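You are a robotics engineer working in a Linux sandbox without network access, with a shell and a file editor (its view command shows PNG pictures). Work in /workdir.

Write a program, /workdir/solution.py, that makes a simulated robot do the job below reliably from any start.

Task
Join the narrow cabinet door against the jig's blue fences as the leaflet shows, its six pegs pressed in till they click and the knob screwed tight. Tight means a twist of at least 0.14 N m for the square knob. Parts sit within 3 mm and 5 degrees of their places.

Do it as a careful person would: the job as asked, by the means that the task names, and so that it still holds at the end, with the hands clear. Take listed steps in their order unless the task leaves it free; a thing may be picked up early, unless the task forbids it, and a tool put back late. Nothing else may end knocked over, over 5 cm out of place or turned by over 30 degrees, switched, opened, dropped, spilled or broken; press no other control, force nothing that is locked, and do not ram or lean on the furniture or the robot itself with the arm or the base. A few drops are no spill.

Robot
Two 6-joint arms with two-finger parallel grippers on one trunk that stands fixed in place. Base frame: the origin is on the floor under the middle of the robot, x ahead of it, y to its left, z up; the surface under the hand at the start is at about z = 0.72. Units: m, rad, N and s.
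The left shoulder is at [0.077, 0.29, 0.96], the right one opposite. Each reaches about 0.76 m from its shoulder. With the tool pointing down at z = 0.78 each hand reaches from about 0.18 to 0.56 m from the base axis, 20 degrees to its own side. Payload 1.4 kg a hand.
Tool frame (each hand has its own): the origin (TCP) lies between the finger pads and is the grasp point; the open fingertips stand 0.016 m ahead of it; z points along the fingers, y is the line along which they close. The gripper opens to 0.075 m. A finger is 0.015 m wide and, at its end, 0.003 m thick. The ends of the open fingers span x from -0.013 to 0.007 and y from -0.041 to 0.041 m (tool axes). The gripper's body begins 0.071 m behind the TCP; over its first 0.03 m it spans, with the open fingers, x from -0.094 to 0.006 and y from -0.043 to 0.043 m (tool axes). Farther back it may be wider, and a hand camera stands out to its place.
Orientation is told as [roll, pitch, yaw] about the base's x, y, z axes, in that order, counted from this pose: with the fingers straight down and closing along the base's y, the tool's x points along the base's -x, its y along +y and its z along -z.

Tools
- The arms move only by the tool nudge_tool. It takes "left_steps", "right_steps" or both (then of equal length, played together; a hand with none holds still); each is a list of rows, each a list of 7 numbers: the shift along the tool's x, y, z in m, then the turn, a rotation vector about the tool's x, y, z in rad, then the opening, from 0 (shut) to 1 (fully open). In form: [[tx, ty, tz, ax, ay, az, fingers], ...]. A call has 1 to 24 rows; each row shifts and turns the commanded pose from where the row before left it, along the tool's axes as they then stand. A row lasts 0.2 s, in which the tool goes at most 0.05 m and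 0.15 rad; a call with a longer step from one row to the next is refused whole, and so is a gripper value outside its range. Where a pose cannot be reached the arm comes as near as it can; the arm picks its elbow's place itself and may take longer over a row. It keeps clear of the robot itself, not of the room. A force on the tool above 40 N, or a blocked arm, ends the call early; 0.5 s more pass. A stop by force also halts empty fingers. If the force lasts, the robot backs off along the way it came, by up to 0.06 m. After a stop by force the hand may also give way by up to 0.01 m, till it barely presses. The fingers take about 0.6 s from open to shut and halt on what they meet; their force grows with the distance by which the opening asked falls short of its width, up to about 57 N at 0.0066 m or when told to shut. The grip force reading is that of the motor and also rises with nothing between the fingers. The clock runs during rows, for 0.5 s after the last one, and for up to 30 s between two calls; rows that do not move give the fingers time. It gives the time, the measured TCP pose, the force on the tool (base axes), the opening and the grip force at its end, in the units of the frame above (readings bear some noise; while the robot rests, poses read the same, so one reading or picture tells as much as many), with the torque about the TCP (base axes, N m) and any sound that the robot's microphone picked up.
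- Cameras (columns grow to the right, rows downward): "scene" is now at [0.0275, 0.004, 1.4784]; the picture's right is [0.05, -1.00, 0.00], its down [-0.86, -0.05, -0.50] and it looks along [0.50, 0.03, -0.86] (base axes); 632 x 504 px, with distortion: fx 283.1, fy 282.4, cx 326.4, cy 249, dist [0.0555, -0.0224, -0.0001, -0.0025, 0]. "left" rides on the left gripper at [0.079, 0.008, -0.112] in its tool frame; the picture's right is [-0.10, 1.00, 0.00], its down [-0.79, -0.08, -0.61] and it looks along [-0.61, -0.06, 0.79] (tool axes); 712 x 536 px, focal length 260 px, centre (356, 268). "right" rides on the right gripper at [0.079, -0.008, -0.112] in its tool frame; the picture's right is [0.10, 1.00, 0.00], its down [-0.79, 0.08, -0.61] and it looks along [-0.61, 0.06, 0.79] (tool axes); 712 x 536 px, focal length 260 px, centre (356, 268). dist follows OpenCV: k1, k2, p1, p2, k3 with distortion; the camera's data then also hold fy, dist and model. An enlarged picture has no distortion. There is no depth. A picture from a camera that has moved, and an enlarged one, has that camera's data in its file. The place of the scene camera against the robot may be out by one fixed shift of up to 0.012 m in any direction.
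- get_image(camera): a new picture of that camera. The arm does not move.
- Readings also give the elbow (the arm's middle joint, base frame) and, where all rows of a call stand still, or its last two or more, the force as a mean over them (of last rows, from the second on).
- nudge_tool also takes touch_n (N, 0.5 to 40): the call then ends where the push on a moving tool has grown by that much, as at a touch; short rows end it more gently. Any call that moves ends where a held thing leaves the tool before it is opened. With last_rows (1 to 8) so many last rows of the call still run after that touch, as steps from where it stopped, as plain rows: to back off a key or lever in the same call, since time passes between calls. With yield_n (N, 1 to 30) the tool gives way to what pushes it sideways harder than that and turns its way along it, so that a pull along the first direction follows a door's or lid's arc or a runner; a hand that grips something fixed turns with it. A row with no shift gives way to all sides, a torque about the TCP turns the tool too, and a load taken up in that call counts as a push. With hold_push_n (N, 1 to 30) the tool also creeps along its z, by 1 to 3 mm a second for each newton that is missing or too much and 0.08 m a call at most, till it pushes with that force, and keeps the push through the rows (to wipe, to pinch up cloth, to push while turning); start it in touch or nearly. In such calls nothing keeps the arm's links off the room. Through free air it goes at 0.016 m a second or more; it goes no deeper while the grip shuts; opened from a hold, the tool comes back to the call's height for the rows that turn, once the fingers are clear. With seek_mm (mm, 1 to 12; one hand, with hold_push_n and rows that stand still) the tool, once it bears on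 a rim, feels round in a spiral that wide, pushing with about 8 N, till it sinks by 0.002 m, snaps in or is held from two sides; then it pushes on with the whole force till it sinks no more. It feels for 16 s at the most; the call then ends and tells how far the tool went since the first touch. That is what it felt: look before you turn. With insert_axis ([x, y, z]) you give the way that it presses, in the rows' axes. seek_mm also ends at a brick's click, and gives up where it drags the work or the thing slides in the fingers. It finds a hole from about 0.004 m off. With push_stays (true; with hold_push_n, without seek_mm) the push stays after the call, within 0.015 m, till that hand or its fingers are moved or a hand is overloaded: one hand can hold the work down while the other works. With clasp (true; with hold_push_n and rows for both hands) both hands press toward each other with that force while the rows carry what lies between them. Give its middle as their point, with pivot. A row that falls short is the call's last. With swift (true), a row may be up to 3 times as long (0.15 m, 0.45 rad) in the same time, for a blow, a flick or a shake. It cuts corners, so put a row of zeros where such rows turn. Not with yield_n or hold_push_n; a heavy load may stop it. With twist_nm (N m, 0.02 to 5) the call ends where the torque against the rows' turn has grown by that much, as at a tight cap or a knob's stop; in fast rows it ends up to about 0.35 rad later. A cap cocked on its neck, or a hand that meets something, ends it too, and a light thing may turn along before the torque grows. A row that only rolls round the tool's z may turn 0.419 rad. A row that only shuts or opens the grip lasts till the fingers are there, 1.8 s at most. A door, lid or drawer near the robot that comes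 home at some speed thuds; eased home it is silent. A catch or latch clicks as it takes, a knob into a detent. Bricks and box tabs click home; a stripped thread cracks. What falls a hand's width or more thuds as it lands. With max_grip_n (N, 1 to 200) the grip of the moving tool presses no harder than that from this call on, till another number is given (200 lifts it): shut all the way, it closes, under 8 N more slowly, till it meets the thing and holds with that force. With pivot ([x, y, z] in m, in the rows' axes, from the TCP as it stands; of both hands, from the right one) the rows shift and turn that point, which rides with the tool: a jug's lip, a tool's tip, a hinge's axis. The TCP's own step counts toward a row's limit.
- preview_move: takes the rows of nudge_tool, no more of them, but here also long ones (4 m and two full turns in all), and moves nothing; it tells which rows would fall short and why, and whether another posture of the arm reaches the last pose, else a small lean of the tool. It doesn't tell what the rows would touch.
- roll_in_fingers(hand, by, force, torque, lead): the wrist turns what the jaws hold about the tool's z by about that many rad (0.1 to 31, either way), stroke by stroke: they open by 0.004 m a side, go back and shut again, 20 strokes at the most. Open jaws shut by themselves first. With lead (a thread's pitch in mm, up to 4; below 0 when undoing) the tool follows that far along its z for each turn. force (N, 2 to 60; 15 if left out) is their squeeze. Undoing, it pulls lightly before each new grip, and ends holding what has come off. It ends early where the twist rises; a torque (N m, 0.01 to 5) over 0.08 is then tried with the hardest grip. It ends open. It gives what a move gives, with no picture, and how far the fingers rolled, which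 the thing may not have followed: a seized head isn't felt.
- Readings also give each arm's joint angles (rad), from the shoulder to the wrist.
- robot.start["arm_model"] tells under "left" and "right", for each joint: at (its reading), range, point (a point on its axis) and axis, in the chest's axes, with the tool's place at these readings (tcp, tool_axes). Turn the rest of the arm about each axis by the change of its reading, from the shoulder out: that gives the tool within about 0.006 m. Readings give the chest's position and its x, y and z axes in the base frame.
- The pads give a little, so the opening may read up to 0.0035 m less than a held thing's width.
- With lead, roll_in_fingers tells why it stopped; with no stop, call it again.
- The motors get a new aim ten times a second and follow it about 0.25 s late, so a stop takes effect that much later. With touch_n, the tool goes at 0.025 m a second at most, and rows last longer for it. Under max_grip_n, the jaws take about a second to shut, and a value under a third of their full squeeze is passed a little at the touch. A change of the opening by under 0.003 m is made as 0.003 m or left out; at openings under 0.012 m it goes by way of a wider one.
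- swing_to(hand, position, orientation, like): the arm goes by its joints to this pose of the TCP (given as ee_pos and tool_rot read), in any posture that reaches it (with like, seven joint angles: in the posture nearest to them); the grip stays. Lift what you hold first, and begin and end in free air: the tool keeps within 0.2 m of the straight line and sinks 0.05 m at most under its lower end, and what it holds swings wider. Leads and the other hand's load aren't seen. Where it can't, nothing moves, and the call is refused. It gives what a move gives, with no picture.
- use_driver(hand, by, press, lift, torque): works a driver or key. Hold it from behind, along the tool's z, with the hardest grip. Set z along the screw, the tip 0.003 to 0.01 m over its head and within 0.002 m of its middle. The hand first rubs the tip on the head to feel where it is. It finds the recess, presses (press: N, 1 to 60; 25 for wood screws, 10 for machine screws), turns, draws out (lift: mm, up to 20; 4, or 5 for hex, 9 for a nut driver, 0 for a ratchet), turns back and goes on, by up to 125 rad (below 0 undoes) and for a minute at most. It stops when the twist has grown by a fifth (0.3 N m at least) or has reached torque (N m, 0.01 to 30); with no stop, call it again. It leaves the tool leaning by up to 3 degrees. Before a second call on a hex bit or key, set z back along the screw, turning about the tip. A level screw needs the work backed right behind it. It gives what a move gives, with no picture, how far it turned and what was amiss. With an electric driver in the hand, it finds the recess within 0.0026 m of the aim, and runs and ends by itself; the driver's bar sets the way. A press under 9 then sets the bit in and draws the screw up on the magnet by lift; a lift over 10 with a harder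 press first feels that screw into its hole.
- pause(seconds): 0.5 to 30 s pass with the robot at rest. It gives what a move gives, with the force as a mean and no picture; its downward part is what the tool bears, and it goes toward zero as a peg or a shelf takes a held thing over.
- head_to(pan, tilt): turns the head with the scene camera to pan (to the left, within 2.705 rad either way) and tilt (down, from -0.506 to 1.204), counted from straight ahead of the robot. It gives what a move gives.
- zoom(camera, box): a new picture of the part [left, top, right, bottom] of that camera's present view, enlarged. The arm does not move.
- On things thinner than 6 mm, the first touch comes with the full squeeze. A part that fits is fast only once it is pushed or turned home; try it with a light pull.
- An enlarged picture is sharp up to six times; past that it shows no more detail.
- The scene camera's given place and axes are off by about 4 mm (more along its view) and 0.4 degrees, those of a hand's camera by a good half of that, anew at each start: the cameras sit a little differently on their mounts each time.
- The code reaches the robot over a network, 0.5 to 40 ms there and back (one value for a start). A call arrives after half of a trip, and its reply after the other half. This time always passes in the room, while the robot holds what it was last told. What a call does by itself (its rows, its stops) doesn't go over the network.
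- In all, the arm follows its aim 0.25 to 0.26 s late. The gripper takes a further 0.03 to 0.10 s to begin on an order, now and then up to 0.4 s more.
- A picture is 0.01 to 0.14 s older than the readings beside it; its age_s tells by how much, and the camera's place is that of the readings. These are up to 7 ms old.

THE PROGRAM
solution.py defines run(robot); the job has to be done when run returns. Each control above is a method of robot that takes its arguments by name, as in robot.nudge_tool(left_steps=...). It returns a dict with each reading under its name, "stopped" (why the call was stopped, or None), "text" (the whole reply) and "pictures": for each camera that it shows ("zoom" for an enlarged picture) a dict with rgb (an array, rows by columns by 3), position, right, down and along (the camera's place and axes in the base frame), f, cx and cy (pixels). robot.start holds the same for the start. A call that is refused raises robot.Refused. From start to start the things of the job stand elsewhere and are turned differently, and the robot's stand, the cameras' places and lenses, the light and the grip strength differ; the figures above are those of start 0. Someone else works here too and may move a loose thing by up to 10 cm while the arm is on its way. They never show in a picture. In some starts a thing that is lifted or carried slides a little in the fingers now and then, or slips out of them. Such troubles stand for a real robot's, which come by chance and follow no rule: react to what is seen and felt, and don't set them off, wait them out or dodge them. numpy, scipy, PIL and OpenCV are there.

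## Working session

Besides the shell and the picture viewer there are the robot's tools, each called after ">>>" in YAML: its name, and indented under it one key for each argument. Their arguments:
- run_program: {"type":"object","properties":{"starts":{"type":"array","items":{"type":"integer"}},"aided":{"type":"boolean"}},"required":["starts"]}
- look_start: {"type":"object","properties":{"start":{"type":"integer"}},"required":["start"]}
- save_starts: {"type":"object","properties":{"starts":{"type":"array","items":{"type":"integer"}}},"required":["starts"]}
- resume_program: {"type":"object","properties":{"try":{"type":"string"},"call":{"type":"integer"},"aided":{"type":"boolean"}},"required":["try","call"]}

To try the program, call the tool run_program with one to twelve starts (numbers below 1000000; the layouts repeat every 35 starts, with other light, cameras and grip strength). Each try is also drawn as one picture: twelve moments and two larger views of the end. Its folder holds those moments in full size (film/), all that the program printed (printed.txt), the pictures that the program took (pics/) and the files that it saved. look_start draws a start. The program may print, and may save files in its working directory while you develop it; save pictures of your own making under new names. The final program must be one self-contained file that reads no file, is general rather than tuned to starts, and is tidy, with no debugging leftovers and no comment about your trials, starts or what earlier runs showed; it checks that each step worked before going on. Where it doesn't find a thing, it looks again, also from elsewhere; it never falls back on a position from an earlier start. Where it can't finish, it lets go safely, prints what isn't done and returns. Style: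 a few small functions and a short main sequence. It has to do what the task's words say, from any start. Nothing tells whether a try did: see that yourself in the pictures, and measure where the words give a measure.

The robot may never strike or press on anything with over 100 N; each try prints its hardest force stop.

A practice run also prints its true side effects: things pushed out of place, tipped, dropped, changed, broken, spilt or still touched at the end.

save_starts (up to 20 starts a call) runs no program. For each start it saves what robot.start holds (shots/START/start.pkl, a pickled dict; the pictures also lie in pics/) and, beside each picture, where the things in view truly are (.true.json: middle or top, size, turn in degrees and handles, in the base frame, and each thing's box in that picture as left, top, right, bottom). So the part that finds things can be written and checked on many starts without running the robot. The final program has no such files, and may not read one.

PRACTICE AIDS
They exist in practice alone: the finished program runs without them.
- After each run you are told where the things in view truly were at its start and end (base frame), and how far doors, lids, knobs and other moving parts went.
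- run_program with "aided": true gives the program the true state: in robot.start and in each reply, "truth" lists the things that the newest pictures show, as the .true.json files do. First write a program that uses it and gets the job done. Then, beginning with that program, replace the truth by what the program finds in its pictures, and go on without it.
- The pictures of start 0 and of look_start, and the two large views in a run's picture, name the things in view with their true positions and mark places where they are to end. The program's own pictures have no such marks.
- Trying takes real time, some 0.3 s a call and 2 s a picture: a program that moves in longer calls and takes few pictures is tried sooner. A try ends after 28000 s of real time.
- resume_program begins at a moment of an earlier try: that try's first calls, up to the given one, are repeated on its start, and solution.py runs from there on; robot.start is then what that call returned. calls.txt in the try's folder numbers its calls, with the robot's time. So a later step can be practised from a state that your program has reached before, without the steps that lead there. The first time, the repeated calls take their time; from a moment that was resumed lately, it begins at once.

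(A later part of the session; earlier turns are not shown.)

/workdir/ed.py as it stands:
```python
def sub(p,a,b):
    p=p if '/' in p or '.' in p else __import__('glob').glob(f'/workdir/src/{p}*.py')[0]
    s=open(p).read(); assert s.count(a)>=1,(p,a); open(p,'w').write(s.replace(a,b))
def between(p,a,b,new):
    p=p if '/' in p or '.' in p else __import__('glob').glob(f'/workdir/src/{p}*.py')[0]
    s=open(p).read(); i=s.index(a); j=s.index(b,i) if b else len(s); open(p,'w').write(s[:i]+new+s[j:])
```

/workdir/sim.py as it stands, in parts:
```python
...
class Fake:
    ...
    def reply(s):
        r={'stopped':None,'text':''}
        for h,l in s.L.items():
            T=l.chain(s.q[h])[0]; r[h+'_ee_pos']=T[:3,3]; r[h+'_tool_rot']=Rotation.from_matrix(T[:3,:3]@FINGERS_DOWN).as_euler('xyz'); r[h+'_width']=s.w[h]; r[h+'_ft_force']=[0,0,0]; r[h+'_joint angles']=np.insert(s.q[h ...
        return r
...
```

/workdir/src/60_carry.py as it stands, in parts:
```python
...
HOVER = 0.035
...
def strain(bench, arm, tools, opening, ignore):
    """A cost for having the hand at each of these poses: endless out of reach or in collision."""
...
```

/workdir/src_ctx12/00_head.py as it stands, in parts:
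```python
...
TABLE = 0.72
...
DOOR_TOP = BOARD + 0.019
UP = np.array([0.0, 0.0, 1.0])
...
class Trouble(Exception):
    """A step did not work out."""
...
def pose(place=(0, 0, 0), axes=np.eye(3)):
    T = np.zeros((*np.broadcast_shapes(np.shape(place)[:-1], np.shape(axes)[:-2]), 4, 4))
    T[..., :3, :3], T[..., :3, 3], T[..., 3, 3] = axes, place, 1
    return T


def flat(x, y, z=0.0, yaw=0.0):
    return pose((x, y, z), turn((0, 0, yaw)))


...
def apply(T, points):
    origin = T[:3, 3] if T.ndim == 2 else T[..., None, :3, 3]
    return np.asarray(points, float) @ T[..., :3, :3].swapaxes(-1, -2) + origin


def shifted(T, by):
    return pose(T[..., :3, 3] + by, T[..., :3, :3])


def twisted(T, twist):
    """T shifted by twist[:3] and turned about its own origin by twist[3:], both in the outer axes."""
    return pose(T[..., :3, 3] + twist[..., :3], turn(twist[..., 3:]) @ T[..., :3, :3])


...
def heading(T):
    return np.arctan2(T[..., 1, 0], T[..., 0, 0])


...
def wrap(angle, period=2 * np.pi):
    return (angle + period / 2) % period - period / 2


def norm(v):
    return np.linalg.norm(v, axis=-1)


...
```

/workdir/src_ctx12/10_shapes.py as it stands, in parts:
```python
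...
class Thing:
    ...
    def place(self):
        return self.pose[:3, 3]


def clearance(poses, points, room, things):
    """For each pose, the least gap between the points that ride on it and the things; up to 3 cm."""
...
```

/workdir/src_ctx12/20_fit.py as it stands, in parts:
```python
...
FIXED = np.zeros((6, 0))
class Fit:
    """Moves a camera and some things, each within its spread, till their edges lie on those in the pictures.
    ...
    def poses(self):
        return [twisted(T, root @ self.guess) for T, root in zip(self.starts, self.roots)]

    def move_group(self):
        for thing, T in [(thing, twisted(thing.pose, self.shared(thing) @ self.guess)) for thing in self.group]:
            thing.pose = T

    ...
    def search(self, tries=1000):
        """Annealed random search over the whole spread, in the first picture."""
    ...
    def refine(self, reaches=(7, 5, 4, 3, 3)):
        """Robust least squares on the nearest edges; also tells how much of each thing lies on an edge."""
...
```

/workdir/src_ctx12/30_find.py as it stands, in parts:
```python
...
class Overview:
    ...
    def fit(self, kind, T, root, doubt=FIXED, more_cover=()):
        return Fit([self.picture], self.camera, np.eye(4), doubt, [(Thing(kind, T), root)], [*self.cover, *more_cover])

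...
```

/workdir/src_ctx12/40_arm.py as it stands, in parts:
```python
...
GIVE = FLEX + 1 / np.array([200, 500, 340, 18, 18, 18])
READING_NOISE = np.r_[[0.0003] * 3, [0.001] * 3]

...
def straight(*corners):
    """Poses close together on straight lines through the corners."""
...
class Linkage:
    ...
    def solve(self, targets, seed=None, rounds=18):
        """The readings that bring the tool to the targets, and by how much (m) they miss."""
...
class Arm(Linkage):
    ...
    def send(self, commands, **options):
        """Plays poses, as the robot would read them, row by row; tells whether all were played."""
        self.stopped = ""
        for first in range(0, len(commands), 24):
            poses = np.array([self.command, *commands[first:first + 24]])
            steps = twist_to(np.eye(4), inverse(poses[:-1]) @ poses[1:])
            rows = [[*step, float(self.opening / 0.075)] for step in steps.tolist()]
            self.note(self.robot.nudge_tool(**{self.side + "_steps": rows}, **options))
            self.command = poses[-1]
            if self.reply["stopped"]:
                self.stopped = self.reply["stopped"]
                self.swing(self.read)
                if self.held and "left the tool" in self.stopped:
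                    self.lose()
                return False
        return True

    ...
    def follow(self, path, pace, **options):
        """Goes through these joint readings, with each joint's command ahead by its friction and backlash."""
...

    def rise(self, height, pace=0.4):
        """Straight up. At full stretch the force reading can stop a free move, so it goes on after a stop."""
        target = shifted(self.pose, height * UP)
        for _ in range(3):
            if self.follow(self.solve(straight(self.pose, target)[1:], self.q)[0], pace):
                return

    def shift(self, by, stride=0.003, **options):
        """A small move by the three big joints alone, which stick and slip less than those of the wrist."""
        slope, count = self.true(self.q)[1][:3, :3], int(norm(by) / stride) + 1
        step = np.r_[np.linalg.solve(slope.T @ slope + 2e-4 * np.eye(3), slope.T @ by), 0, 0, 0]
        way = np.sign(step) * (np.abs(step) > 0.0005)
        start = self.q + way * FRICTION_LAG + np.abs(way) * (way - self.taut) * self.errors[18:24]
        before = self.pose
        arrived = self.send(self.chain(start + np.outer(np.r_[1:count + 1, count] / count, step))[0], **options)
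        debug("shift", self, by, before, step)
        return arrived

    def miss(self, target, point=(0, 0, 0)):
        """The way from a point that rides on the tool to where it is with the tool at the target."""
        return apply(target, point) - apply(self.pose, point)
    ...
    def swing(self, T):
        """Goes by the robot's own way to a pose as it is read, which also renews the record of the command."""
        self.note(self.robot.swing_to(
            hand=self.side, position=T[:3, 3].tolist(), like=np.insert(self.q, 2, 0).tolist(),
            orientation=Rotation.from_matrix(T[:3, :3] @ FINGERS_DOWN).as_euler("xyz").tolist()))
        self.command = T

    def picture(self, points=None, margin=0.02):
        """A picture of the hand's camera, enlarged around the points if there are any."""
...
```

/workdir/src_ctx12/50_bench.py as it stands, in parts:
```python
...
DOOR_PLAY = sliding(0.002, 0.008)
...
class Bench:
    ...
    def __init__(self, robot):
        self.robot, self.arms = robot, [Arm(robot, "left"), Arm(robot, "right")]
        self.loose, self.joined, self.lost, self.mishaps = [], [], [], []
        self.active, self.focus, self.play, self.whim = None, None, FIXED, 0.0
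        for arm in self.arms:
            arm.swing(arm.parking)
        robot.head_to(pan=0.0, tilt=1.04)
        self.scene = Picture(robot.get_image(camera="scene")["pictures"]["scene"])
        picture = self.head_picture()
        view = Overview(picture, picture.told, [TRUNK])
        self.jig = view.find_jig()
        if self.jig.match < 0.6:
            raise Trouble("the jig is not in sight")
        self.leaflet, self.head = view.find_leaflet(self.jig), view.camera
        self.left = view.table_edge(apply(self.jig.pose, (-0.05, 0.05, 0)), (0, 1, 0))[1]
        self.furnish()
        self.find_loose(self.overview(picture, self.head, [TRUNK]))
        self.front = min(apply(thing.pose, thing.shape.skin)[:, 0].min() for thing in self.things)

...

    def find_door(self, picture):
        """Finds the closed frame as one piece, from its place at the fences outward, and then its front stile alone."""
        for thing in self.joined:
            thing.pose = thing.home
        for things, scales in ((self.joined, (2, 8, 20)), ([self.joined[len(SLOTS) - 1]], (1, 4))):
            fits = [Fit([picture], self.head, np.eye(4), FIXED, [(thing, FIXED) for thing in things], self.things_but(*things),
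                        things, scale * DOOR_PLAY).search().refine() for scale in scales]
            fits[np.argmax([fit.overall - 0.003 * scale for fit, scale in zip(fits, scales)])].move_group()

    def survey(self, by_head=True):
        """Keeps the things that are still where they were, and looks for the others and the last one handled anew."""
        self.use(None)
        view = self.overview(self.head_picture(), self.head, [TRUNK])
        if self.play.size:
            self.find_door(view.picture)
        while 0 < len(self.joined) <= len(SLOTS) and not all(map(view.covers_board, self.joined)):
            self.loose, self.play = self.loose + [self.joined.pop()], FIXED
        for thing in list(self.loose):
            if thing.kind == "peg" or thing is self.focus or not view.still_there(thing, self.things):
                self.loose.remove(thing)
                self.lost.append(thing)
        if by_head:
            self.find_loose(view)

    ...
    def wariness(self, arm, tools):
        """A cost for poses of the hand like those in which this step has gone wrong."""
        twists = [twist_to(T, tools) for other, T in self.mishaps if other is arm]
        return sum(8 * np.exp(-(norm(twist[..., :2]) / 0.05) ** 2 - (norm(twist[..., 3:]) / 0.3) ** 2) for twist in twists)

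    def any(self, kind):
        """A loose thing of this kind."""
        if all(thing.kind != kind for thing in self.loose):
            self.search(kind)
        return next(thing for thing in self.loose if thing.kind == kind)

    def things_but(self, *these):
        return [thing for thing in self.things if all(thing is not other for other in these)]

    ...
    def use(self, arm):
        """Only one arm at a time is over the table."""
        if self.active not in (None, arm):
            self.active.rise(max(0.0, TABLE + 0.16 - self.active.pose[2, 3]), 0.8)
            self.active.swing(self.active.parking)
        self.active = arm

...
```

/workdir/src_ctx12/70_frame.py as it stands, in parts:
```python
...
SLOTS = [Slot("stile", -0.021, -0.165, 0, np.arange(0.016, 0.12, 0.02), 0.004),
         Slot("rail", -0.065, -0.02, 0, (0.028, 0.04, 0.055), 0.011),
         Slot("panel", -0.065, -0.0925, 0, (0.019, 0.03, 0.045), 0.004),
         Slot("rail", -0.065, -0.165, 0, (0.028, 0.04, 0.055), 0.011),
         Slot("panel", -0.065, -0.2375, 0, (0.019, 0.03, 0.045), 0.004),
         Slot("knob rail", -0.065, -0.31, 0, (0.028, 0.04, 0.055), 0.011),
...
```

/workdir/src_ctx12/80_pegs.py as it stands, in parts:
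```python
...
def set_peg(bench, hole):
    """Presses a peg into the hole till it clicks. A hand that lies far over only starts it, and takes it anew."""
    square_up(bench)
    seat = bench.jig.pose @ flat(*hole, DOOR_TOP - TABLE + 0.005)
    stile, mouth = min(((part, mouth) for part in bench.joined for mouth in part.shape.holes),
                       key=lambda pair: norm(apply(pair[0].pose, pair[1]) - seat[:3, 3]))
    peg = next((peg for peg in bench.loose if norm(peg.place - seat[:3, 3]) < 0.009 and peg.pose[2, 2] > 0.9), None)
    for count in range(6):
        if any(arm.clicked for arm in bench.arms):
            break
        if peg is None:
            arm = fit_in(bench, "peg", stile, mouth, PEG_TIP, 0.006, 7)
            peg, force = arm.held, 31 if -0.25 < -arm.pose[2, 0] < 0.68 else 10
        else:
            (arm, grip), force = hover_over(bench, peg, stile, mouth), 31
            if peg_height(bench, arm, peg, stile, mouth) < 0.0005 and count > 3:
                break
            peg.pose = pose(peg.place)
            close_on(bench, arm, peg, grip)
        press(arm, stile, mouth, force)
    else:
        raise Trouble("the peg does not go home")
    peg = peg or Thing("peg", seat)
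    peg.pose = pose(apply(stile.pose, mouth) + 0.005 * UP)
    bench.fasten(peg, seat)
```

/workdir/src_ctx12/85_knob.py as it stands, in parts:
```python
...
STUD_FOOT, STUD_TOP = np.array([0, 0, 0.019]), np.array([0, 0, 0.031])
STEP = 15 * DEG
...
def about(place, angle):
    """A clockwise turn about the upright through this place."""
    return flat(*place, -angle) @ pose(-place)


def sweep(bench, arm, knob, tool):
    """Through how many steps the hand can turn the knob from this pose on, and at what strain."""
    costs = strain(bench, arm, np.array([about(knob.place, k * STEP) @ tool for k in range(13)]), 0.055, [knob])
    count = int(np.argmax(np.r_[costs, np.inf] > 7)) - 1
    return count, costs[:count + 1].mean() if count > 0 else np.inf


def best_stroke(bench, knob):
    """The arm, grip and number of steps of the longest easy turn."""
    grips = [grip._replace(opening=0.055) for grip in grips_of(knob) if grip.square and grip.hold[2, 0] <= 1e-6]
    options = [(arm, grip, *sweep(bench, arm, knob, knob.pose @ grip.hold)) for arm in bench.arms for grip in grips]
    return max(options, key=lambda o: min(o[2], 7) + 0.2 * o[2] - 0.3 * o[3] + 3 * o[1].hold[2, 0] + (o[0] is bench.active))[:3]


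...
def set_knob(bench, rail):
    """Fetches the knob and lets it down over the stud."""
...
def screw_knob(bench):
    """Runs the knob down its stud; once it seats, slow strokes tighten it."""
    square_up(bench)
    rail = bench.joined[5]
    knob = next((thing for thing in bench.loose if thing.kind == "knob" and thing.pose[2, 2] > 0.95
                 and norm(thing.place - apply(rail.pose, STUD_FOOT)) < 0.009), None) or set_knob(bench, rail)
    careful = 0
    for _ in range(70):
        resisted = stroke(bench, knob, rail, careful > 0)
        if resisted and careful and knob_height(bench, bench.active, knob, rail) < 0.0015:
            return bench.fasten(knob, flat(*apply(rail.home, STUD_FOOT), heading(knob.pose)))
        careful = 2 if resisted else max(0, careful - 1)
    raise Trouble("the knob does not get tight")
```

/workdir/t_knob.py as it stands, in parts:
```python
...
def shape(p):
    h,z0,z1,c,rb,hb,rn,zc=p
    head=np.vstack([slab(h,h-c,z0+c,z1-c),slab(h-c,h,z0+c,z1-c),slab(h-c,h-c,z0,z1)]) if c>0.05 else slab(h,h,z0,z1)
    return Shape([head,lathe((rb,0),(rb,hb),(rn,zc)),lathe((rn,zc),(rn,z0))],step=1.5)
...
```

```bash
cd /workdir && cat > /tmp/e1.py <<'EOF'
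exec(open('ed.py').read())
sub('40','''            self.command = poses[-1]
            if self.reply["stopped"]:
                self.stopped = self.reply["stopped"]
                self.swing(self.read)
''','''            self.command = poses[-1]
            if self.reply["stopped"] or "out of reach" in self.reply["text"]:
                self.stopped = self.reply["stopped"] or "out of reach"
                self.swing(self.read)
''')
between('40','    def rise(','    def shift(','''    def rise(self, height, pace=0.4):
        """Straight up. Near full stretch, where the force reading stops free moves, an empty hand leans outward."""
        outward = np.cross(self.pose[:3, 3] - self.pivots[0], UP)
        leans = np.linspace(0, 0 if self.held else min(4 * height, 0.45), 8)
        targets = twisted(shifted(self.pose, height * UP), np.outer(leans, np.r_[0, 0, 0, outward / norm(outward)]))
        ends, miss = self.solve(targets, self.q)
        target = targets[(ends[:, 2].clip(max=BENT_ELBOW) - 20 * miss - 0.1 * leans).argmax()]
        for _ in range(3):
            if self.follow(self.solve(straight(self.pose, target)[1:], self.q)[0], pace):
                return

    def park(self):
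        for _ in range(5):
            if self.pose[2, 3] < TABLE + 0.14:
                self.rise(TABLE + 0.16 - self.pose[2, 3], 0.8)
            elif self.swing(self.parking):
                return
        raise Trouble(f"the {self.side} arm does not get clear of the table")

''')
sub('40','''        self.command = T

''','''        self.command = self.read if self.reply["stopped"] else T
        return not self.reply["stopped"]

''')
sub('40','''READING_NOISE =''','''BENT_ELBOW = 0.6
READING_NOISE =''')
sub('50','''            arm.swing(arm.parking)
''','''            arm.park()
''')
sub('50','''            self.active.rise(max(0.0, TABLE + 0.16 - self.active.pose[2, 3]), 0.8)
            self.active.swing(self.active.parking)
''','''            self.active.park()
''')
between('50','    def find_door(','    def survey(','''    def find_door(self, picture):
        """Finds the closed frame as one piece, from its place at the fences outward, and then its front stile alone.

        Loose things that stand on the door have moved with it.
        """
        rail = next(thing for thing in self.joined if thing.kind == "knob rail")
        before, riders = rail.pose, [thing for thing in self.loose if thing.place[2] > DOOR_TOP - 0.008
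                                     and clearance(thing.pose[None], thing.shape.skin, 0.0, self.joined)[0] < 0.006]
        for thing in self.joined:
            thing.pose = thing.home
        for things, scales in ((self.joined, (2, 8, 20)), ([self.joined[len(SLOTS) - 1]], (1, 4))):
            fits = [Fit([picture], self.head, np.eye(4), FIXED, [(thing, FIXED) for thing in things], self.things_but(*things),
                        things, scale * DOOR_PLAY).search().refine() for scale in scales]
            fits[np.argmax([fit.overall - 0.003 * scale for fit, scale in zip(fits, scales)])].move_group()
        for thing in riders:
            thing.pose = flat(*rail.place, wrap(heading(rail.pose) - heading(before), np.pi)) @ shifted(thing.pose, -before[:3, 3])

''')
between('85','def sweep(','def best_stroke(','''def sweep(bench, arm, knob, tool):
    """Through how many steps the hand can turn the knob from this pose on, and at what strain."""
    tools = np.array([about(knob.place, k * STEP) @ tool for k in range(12)])
    elbows = arm.solve(shifted(tools, (HOVER + 0.01) * UP))[0][:, 2]
    costs = np.where(elbows > BENT_ELBOW, strain(bench, arm, tools, 0.055, [knob]) + bench.wariness(arm, tools) / 2, np.inf)
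    count = int(np.argmax(np.r_[costs, np.inf] > 7)) - 1
    return count, costs[:count + 1].mean() if count > 0 else np.inf


''')
sub('85','''    rail = bench.joined[5]
    knob = next((thing for thing in bench.loose if thing.kind == "knob" and thing.pose[2, 2] > 0.95
                 and norm(thing.place - apply(rail.pose, STUD_FOOT)) < 0.009), None) or set_knob(bench, rail)
    careful = 0
''','''    rail, knob, careful = bench.joined[5], bench.any("knob"), 0
    if knob.pose[2, 2] < 0.95 or norm(knob.place - apply(rail.pose, STUD_FOOT + 0.002 * UP)) > 0.01:
        knob = set_knob(bench, rail)
''')
sub('80','''    peg = next((peg for peg in bench.loose if norm(''','''    if not any(arm.clicked for arm in bench.arms):
        bench.any("peg")
    peg = next((peg for peg in bench.loose if norm(''')
EOF
python /tmp/e1.py && cat ed.py && sed -n 1,140p src/10_shapes.py | grep -n "def clearance" -A22; grep -n "def clearance" -A22 src/*.py | head -40
```

```text
def sub(p,a,b):
    p=p if '/' in p or '.' in p else __import__('glob').glob(f'/workdir/src/{p}*.py')[0]
    s=open(p).read(); assert s.count(a)>=1,(p,a); open(p,'w').write(s.replace(a,b))
def between(p,a,b,new):
    p=p if '/' in p or '.' in p else __import__('glob').glob(f'/workdir/src/{p}*.py')[0]
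    s=open(p).read(); i=s.index(a); j=s.index(b,i) if b else len(s); open(p,'w').write(s[:i]+new+s[j:])
101:def clearance(poses, points, room, things):
102-    """For each pose, the least gap between the points that ride on it and the things; up to 3 cm."""
103-    gaps = np.full(len(poses), 0.03)
104-    for thing in things:
105-        relative = inverse(thing.pose) @ poses
106-        near = np.flatnonzero(thing.shape.distance(relative[:, :3, 3]) < norm(points).max() + 0.06)
107-        spots = apply(relative[near], points)
108-        rooms = np.broadcast_to(room, spots.shape[:2])
109-        low, high = thing.shape.bounds
110-        rows, columns = np.nonzero(np.maximum(low - spots, spots - high).max(-1) - rooms < 0.03)
111-        np.minimum.at(gaps, near[rows], thing.shape.distance(spots[rows, columns]) - rooms[rows, columns])
112-    return gaps
113-
114-
115-def block(kind, *bounds):
116-    return Thing(kind, np.eye(4), Shape([box(*np.multiply(bounds, 1000))], step=500))
117-
118-
119-TABLE_TOP = block("table", -1, 2, -2, 2, 0, TABLE)
120-FINGER = Shape([np.vstack([box(-6, 6.5, -0.5, 3.8, 16.5, 16.5), box(-24, 7, -0.5, 7, -6, -6)]),
121-                np.vstack([box(-24, 7, -0.5, 7, -6, -6), box(-75, 8, -0.5, 30, -62, -62)])])
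122-TIP_OUTLINE = np.array([(6.1, 43.3, -6), (5.5, 40.7, 14.6), (5.5, 39.6, 16), (5.5, 37.5, 14.9), (-5.2, 37.5, 14.5),
123-                        (-23.2, 37.5, -6)])
src/10_shapes.py:101:def clearance(poses, points, room, things):
src/10_shapes.py-102-    """For each pose, the least gap between the points that ride on it and the things; up to 3 cm."""
src/10_shapes.py-103-    gaps = np.full(len(poses), 0.03)
src/10_shapes.py-104-    for thing in things:
src/10_shapes.py-105-        relative = inverse(thing.pose) @ poses
src/10_shapes.py-106-        near = np.flatnonzero(thing.shape.distance(relative[:, :3, 3]) < norm(points).max() + 0.06)
src/10_shapes.py-107-        spots = apply(relative[near], points)
src/10_shapes.py-108-        rooms = np.broadcast_to(room, spots.shape[:2])
src/10_shapes.py-109-        low, high = thing.shape.bounds
src/10_shapes.py-110-        rows, columns = np.nonzero(np.maximum(low - spots, spots - high).max(-1) - rooms < 0.03)
src/10_shapes.py-111-        np.minimum.at(gaps, near[rows], thing.shape.distance(spots[rows, columns]) - rooms[rows, columns])
src/10_shapes.py-112-    return gaps
src/10_shapes.py-113-
src/10_shapes.py-114-
src/10_shapes.py-115-def block(kind, *bounds):
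src/10_shapes.py-116-    return Thing(kind, np.eye(4), Shape([box(*np.multiply(bounds, 1000))], step=500))
src/10_shapes.py-117-
src/10_shapes.py-118-
src/10_shapes.py-119-TABLE_TOP = block("table", -1, 2, -2, 2, 0, TABLE)
src/10_shapes.py-120-FINGER = Shape([np.vstack([box(-6, 6.5, -0.5, 3.8, 16.5, 16.5), box(-24, 7, -0.5, 7, -6, -6)]),
src/10_shapes.py-121-                np.vstack([box(-24, 7, -0.5, 7, -6, -6), box(-75, 8, -0.5, 30, -62, -62)])])
src/10_shapes.py-122-TIP_OUTLINE = np.array([(6.1, 43.3, -6), (5.5, 40.7, 14.6), (5.5, 39.6, 16), (5.5, 37.5, 14.9), (-5.2, 37.5, 14.5),
src/10_shapes.py-123-                        (-23.2, 37.5, -6)])
```

```bash
cd /workdir && cat src/10_shapes.py src/20_fit.py
```

```text
# ---------------------------------------------------------------- shapes

def box(x0, x1, y0, y1, z0, z1):
    return np.array(list(itertools.product((x0, x1), (y0, y1), (z0, z1))), float)


def slab(half_x, half_y, z0, z1):
    return box(-half_x, half_x, -half_y, half_y, z0, z1)


def ring(radius, z, x=0.0, y=0.0, corners=16):
    a = np.linspace(0, 2 * np.pi, corners + 1)
    return np.c_[x + radius * np.cos(a), y + radius * np.sin(a), np.full(len(a), z)]


def lathe(*profile):
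    return np.vstack([ring(radius, z, corners=20)[1:] for radius, z in profile])


class Shape:
    """Convex solids and lines drawn on them, with points along every edge that a picture may show."""

    def __init__(self, solids, lines=(), holes=(), step=2.0, floor=-np.inf):
        self.planes, self.holes, edges = [], np.reshape(holes, (-1, 3)) / 1000, []
        for corners in solids:
            hull = ConvexHull(corners)
            self.planes.append(np.unique(hull.equations.round(5), axis=0) * (1, 1, 1, 0.001))
            faces = hull.equations[:, :3]
            for i, k in itertools.product(range(len(faces)), range(3)):
                j = hull.neighbors[i, k]
                if j > i and faces[i] @ faces[j] < 0.9995:
                    edges.append((*corners[np.delete(hull.simplices[i], k)], faces[i], faces[j]))
        for line in [*lines, *(ring(3.3, z, x, y) for x, y, z in holes)]:
            edges += [(a, b, UP, -UP) for a, b in zip(line, line[1:])]
        samples = []
        for a, b, one, other in edges:
            count = max(1, round(norm(b - a) / step))
            samples += [((a + (b - a) * (k + 0.5) / count) / 1000, (b - a) / norm(b - a), one, other) for k in range(count)]
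        samples = np.array(samples)
        self.skin = samples[np.unique((samples[:, 0] * 500 / step).round(), axis=0, return_index=True)[1], 0]
        self.points, self.tangents, self.one, self.other = samples[samples[:, 0, 2] > floor].transpose(1, 0, 2)
        self.gaps = step / 1000 / (np.arange(len(self.points)) * 0.618034 % 1 + 0.001)
        self.creases = (self.one * self.other).sum(1) < 0.85
        self.solids = [corners / 1000 for corners in solids]
        self.radius = norm(self.points).max()
        corners = np.vstack([self.points, *self.solids])
        self.bounds = corners.min(0), corners.max(0)

    def outline(self, eye):
        """Which points lie on a crease or on the silhouette, seen from the eye."""
        rays = eye - self.points
        one, other = (rays * self.one).sum(1) > 0, (rays * self.other).sum(1) > 0
        return (one != other) | (self.creases & one)

    def hides(self, points, eye):
        hidden = np.zeros(len(points), bool)
        for planes in self.planes:
            near = points @ planes[:, :3].T + planes[:, 3] + 2e-4
            rise = planes[:, :3] @ eye + planes[:, 3] + 2e-4 - near
            t = -near / np.where(np.abs(rise) < 1e-12, 1e-12, rise)
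            hidden |= np.where(rise < 0, t, 0).max(1).clip(0) < np.where(rise >= 0, t, 1).min(1).clip(max=1)
        return hidden

    def distance(self, points):
        """A lower bound on how far the points are from the shape; below zero inside."""
        return np.min([(points @ planes[:, :3].T + planes[:, 3]).max(-1) for planes in self.planes], 0)


RAIL_SOLIDS = [slab(23, 20, 0, 19), np.vstack([slab(41.5, 14, 6.2, 12.8), slab(45.2, 10.4, 7.6, 11.4)])]
RAIL_HOLES = [ring(3.3, 12.8, x) for x in (-35, 35)]
LEANING = pose(axes=turn((0, 27 * DEG, 0)))
LEAFLET_LINES = [apply(LEANING, [(0, y, 10), (0, y, 271)]) for y in range(-200, 201, 100)] + [
    apply(LEANING, [(0, -200, z), (0, 200, z)]) for z in (10, 97, 184)]
SHAPES = {
    "leaflet": Shape([apply(LEANING, box(0, 1, -211, 211, 0, 297))], LEAFLET_LINES, step=8),
    "jig": Shape([box(-165, 20, -350, 24, 0, 12), box(0, 20, -350, 24, 12, 24.3), box(-165, 0, 0, 24, 12, 24.3)],
                 [ring(4, 24.3, x, y) for x, y in ((11, 13), (11, -165), (11, -335), (-144.5, 13))], step=4),
    "stile": Shape([slab(21, 165, 0, 19)], holes=[(-9, y, 19) for y in (-145, 0, 145)], step=3, floor=0),
    "rail": Shape(RAIL_SOLIDS, RAIL_HOLES, floor=0),
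    "knob rail": Shape(RAIL_SOLIDS + [lathe((2.4, 19), (2.4, 29.8), (1.4, 31.2))], RAIL_HOLES, floor=0),
    "panel": Shape([slab(22.5, 52, 0, 9), np.vstack([slab(27, 52, 6.3, 12.7), slab(29, 50, 7.8, 11.3)]),
                    np.vstack([slab(19, 47.6, 12.7, 12.7), slab(11.6, 39.7, 18.7, 19)])], floor=0),
    "knob": Shape([np.vstack([slab(14.9, 13.7, 16.8, 23.9), slab(13.7, 14.9, 16.8, 23.9), slab(13.7, 13.7, 15.6, 25.1)]),
                   lathe((10.1, 0), (10.1, 2.1), (5.7, 5.3)), lathe((5.7, 5.3), (5.7, 15.6))], step=1.5),
    "holder": Shape([slab(45, 66, 0, 18)], holes=[(x, y, 18) for x in (-25, 25) for y in (-46, 0, 46)], step=3, floor=0),
    "peg": Shape([lathe((7, -5), (7, 3.3), (6.2, 4.4), (3, 5)), lathe((1.7, -17), (3, -14.6), (3, -5))], step=1),
}


class Thing:
    def __init__(self, kind, T, shape=None):
        self.kind, self.pose, self.shape = kind, T, shape or SHAPES[kind]
        self.match, self.home = 0.0, None

    @property
    def place(self):
        return self.pose[:3, 3]


def clearance(poses, points, room, things):
    """For each pose, the least gap between the points that ride on it and the things; up to 3 cm."""
    gaps = np.full(len(poses), 0.03)
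    for thing in things:
        relative = inverse(thing.pose) @ poses
        near = np.flatnonzero(thing.shape.distance(relative[:, :3, 3]) < norm(points).max() + 0.06)
        spots = apply(relative[near], points)
        rooms = np.broadcast_to(room, spots.shape[:2])
        low, high = thing.shape.bounds
        rows, columns = np.nonzero(np.maximum(low - spots, spots - high).max(-1) - rooms < 0.03)
        np.minimum.at(gaps, near[rows], thing.shape.distance(spots[rows, columns]) - rooms[rows, columns])
    return gaps


def block(kind, *bounds):
    return Thing(kind, np.eye(4), Shape([box(*np.multiply(bounds, 1000))], step=500))


TABLE_TOP = block("table", -1, 2, -2, 2, 0, TABLE)
FINGER = Shape([np.vstack([box(-6, 6.5, -0.5, 3.8, 16.5, 16.5), box(-24, 7, -0.5, 7, -6, -6)]),
                np.vstack([box(-24, 7, -0.5, 7, -6, -6), box(-75, 8, -0.5, 30, -62, -62)])])
TIP_OUTLINE = np.array([(6.1, 43.3, -6), (5.5, 40.7, 14.6), (5.5, 39.6, 16), (5.5, 37.5, 14.9), (-5.2, 37.5, 14.5),
                        (-23.2, 37.5, -6)])
OPEN_TIPS = Shape([], [TIP_OUTLINE, TIP_OUTLINE * (1, -1, 1)], step=0.6)
TRUNK = Thing("trunk", np.eye(4), Shape([box(-100, 152, -500, 500, 900, 930)], step=100))
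LEAFLET_STAND = Shape([np.array([(x, y, z) for x, z in ((0, 0), (135, 265), (200, 0)) for y in (-211.0, 211.0)])], step=100)
PALM = Shape([box(-96, 9, -62, 62, -200, -56)])


def gripper_things(tool, width):
    """The fingers and the palm, as things that hide others."""
    mirror = np.diag([1.0, -1, 1, 1])
    return [Thing("palm", tool, PALM)] + [Thing("finger", tool @ side @ pose((0, width / 2, 0)), FINGER)
                                          for side in (np.eye(4), mirror)]


# ---------------------------------------------------------------- matching shapes to pictures

GLARE = np.log(200 + 40)


def facing_of(normals):
    return np.round(np.arctan2(normals[..., 1], normals[..., 0]) * 8 / np.pi).astype(int) % 8


def gradients(tone):
    """The slope of the colour that changes most, and for eight directions whether it faces about that way."""
    dx, dy = (cv2.Sobel(tone, cv2.CV_32F, *order) / 8 for order in ((1, 0), (0, 1)))
    channel = (dx ** 2 + dy ** 2).argmax(2)[..., None]
    dx, dy = (np.take_along_axis(d, channel, 2)[..., 0] for d in (dx, dy))
    angle = np.arctan2(dy, dx)
    return dx, dy, [np.abs(wrap(angle - k * np.pi / 8, np.pi)) < 0.36 for k in range(8)]


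class Picture:
    def __init__(self, data):
        self.rgb, self.f, self.centre = data["rgb"], data["f"], np.array([data["cx"], data["cy"]])
        self.size = np.array(self.rgb.shape[1::-1])
        self.told = pose(data["position"],
                         Rotation.from_matrix(np.c_[data["right"], data["down"], data["along"]]).as_matrix())
        self.tone = cv2.GaussianBlur(np.log(self.rgb.astype(np.float32) + 40), (0, 0), 0.9)

    def distances(self):
        """For each of eight directions, how many pixels it is to the next edge that faces about that way."""
        dx, dy, facing = gradients(self.tone)
        edges = cv2.Canny(np.int16(dx * 8000), np.int16(dy * 8000), 120, 240, L2gradient=True) > 0
        return np.array([cv2.distanceTransform(np.uint8(~(edges & way)), cv2.DIST_L2, 3) for way in facing])

    def pixels(self, camera, points):
        seen = apply(inverse(camera), points)
        return seen[..., :2] / seen[..., 2:].clip(0.005) * self.f + self.centre

    def within(self, pixels, margin=3):
        return ((pixels > margin) & (pixels < self.size - 1 - margin)).all(-1)

    def find_edges(self, pixels, normals, reach):
        """How far along its normal each pixel lies from the likeliest edge, how strong that is, and if glare may hide it."""
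        steps = np.arange(-reach - 2.0, reach + 3)
        line = pixels[:, None] + normals[:, None] * steps[:, None]
        along = normals[:, None, ::-1] * (1, -1)
        profile = sum(cv2.remap(self.tone, (line + along * k).astype(np.float32), None, cv2.INTER_LINEAR,
                                borderMode=cv2.BORDER_REPLICATE) for k in (-1.5, 0, 1.5)) / 3
        slope = norm(profile[:, 2:] - profile[:, :-2]) / 2
        before, here, after = slope[:, :-2], slope[:, 1:-1], slope[:, 2:]
        merit = np.sqrt(here) * (here > before) * (here >= after) * np.exp(-0.8 * (steps[2:-2] / reach) ** 2)
        best = np.arange(len(pixels)), merit.argmax(1)
        bend = np.minimum(before[best] - 2 * here[best] + after[best], -1e-9)
        offset = steps[2:-2][best[1]] + ((before[best] - after[best]) / bend / 2).clip(-1, 1)
        return offset, here[best] * (merit[best] > 0), profile[:, np.abs(steps) < 2].min((1, 2)) > GLARE


def spread(*sigmas):
    """A square root of a twist's covariance, without the directions that are fixed."""
    return np.diag(sigmas)[:, np.array(sigmas) > 0]


def sliding(shift, angle):
    return spread(shift, shift, 0, 0, 0, angle)


def tumbling(thing, shift):
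    """A spread in all six ways, each of which moves the thing's corners by about this much."""
    half = np.ptp(thing.shape.bounds, axis=0) / 2
    return block_diag(shift * np.eye(3), thing.pose[:3, :3] * shift / np.sqrt(half @ half - half ** 2))


FIXED = np.zeros((6, 0))


class Fit:
    """Moves a camera and some things, each within its spread, till their edges lie on those in the pictures.

    The camera sits at `mount` on a carrier; `loose` pairs things with spreads; `cover` only hides edges.  The
    things of the `group` may besides move as one, within the spread `play`.
    """

    def __init__(self, pictures, carrier, mount, doubt, loose, cover=(), group=(), play=FIXED):
        self.pictures, self.mount, self.cover, self.group = pictures, mount, list(cover), list(group)
        self.things = [thing for thing, _ in loose]
        self.starts = [carrier] + [thing.pose for thing in self.things]
        roots = block_diag(doubt, play, *[root for _, root in loose])
        doubt, self.play, *roots = roots.reshape(len(loose) + 2, 6, -1)
        self.roots = [doubt] + [root + self.shared(thing) for root, thing in zip(roots, self.things)]
        self.guess = np.zeros(doubt.shape[1])
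        self.information = np.eye(doubt.shape[1])
        self.matches, self.overall, self.contrast = [0.0] * len(self.things), 0.0, 0.0

    def shared(self, thing):
        """The spread that the thing has from its group."""
        if thing not in self.group:
            return 0.0
        lever = thing.place - np.mean([member.place for member in self.group], 0)
        return np.vstack([self.play[:3] + np.cross(self.play[3:].T, lever).T, self.play[3:]])

    def poses(self):
        return [twisted(T, root @ self.guess) for T, root in zip(self.starts, self.roots)]

    def move_group(self):
        for thing, T in [(thing, twisted(thing.pose, self.shared(thing) @ self.guess)) for thing in self.group]:
            thing.pose = T

    def visible(self):
        carrier, *poses = self.poses()
        eye = (carrier @ self.mount)[:3, 3]
        blockers = [(t.shape, T) for t, T in zip(self.things, poses)] + [(t.shape, t.pose) for t in self.cover]
        result = []
        for thing, T in zip(self.things, poses):
            chosen = np.flatnonzero(thing.shape.outline(apply(inverse(T), eye)))
            sight = (T[:3, 3] - eye) / norm(T[:3, 3] - eye)
            for shape, at in blockers:
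                if norm(np.cross(at[:3, 3] - eye, sight)) < shape.radius + 2 * thing.shape.radius:
                    back = inverse(at)
                    chosen = chosen[~shape.hides(apply(back @ T, thing.shape.points[chosen]), apply(back, eye))]
            result.append(chosen)
        return result

    def project(self, picture, visible):
        """Pixels, normals, sizes of a mm in pixels, owners and derivatives by the guess of the edge points."""
        carrier, *poses = self.poses()
        camera, parts = carrier @ self.mount, []
        for k, (thing, T, chosen) in enumerate(zip(self.things, poses, visible)):
            points = apply(T, thing.shape.points[chosen])
            seen = apply(inverse(camera), points)
            depth = seen[:, 2:].clip(0.005)
            by_place = (camera[:3, :2].T - (seen[:, :2] / depth)[..., None] * camera[:3, 2]) * (picture.f / depth)[..., None]
            tangents = np.einsum("nij,nj->ni", by_place, thing.shape.tangents[chosen] @ T[:3, :3].T)
            slope = 0
            for index, origin, sign in ((0, carrier, -1), (k + 1, T, 1)):
                by_turn = np.cross((points - origin[:3, 3])[:, None], by_place)
                slope = slope + sign * np.concatenate([by_place, by_turn], 2) @ self.roots[index]
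            pixels = picture.pixels(camera, points)
            keep = picture.within(pixels) & (seen[:, 2] > 0.02) & (norm(tangents) * thing.shape.gaps[chosen] > 3)
            normals = tangents[:, ::-1] * (1, -1) / norm(tangents).clip(1e-9)[:, None]
            parts.append([a[keep] for a in (pixels, normals, picture.f / depth[:, 0] / 1000, np.full(len(keep), k), slope)])
        return [np.concatenate(column) for column in zip(*parts)]

    def search(self, tries=1000):
        """Annealed random search over the whole spread, in the first picture."""
        picture = self.pictures[0]
        pixels, normals, _, owner, slope = self.project(picture, self.visible())
        if len(pixels) < 10:
            return self
        share = np.bincount(owner)[owner] ** -0.5
        some = RANDOM.choice(len(pixels), min(300, len(pixels)), replace=False, p=share / share.sum())
        pixels, normals, slope = pixels[some], normals[some], slope[some]
        facing, distances = facing_of(normals), picture.distances
        across = np.einsum("ni,nik->nk", normals, slope)
        stiffness = across.T @ across / len(across)
        guesses = RANDOM.normal(size=(tries, len(self.guess))) * 1.3
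        guesses[0] = self.guess
        for blur in np.geomspace(max(3.0, np.trace(stiffness) ** 0.5 / 2.5), 2, 9):
            moved = pixels + ((guesses - self.guess) @ slope.reshape(-1, len(self.guess)).T).reshape(tries, -1, 2)
            column, row = moved.clip(0, picture.size - 1).round().astype(int).transpose(2, 0, 1)
            closeness = np.exp(-0.5 * (distances[facing, row, column] / blur) ** 2).mean(1)
            score = 70 * closeness - 0.5 * (guesses ** 2).sum(1)
            best = guesses[score.argmax()]
            odds = np.exp((score - score.max()) / 2.5)
            step = np.linalg.cholesky(np.linalg.inv(4 * np.eye(len(best)) + 1.5 * stiffness / blur ** 2))
            guesses = guesses[RANDOM.choice(tries, tries, p=odds / odds.sum())] + RANDOM.normal(size=guesses.shape) @ step.T
            guesses[0] = best
        self.guess = best
        return self

    def refine(self, reaches=(7, 5, 4, 3, 3)):
        """Robust least squares on the nearest edges; also tells how much of each thing lies on an edge."""
        for count, reach in enumerate(reaches):
            if count % 2 == 0:
                visible = self.visible()
            rows = []
            for picture in self.pictures:
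                pixels, normals, scale, owner, slope = self.project(picture, visible)
                if len(pixels):
                    rows.append((*picture.find_edges(pixels, normals, reach), np.hypot(0.5, 0.15 * scale), owner,
                                 np.einsum("ni,nik->nk", normals, slope)))
            if not rows:
                return self
            offset, strength, glare, noise, owner, slope = (np.concatenate(column) for column in zip(*rows))
            trust = ((strength - 0.012) / 0.025).clip(0, 1)
            change = np.zeros_like(self.guess)
            for _ in range(4):
                miss = offset - slope @ change
                weight = trust / (noise ** 2 + miss ** 2 * (3 / reach) ** 2) / 6
                self.information = np.eye(len(change)) + slope.T @ (slope * weight[:, None])
                change = np.linalg.solve(self.information, slope.T @ (weight * offset) - self.guess)
            self.guess = self.guess + change
        on_edge = (strength > 0.018) & (np.abs(offset - slope @ change) < 2 * noise)
        due = np.where(glare & ~on_edge, 0.3, 1)
        self.matches = [on_edge[owner == k].sum() / max(20, due[owner == k].sum()) for k in range(len(self.things))]
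        self.overall, self.contrast = on_edge.sum() / max(60, due.sum()), np.median(strength)
        return self

    def keep(self):
        """Gives the things their fitted poses and returns the carrier's."""
        carrier, *poses = self.poses()
        for thing, T, match in zip(self.things, poses, self.matches):
            thing.pose, thing.match = T, match
        return carrier

    def kept(self):
        self.keep()
        return self.things[0]
```

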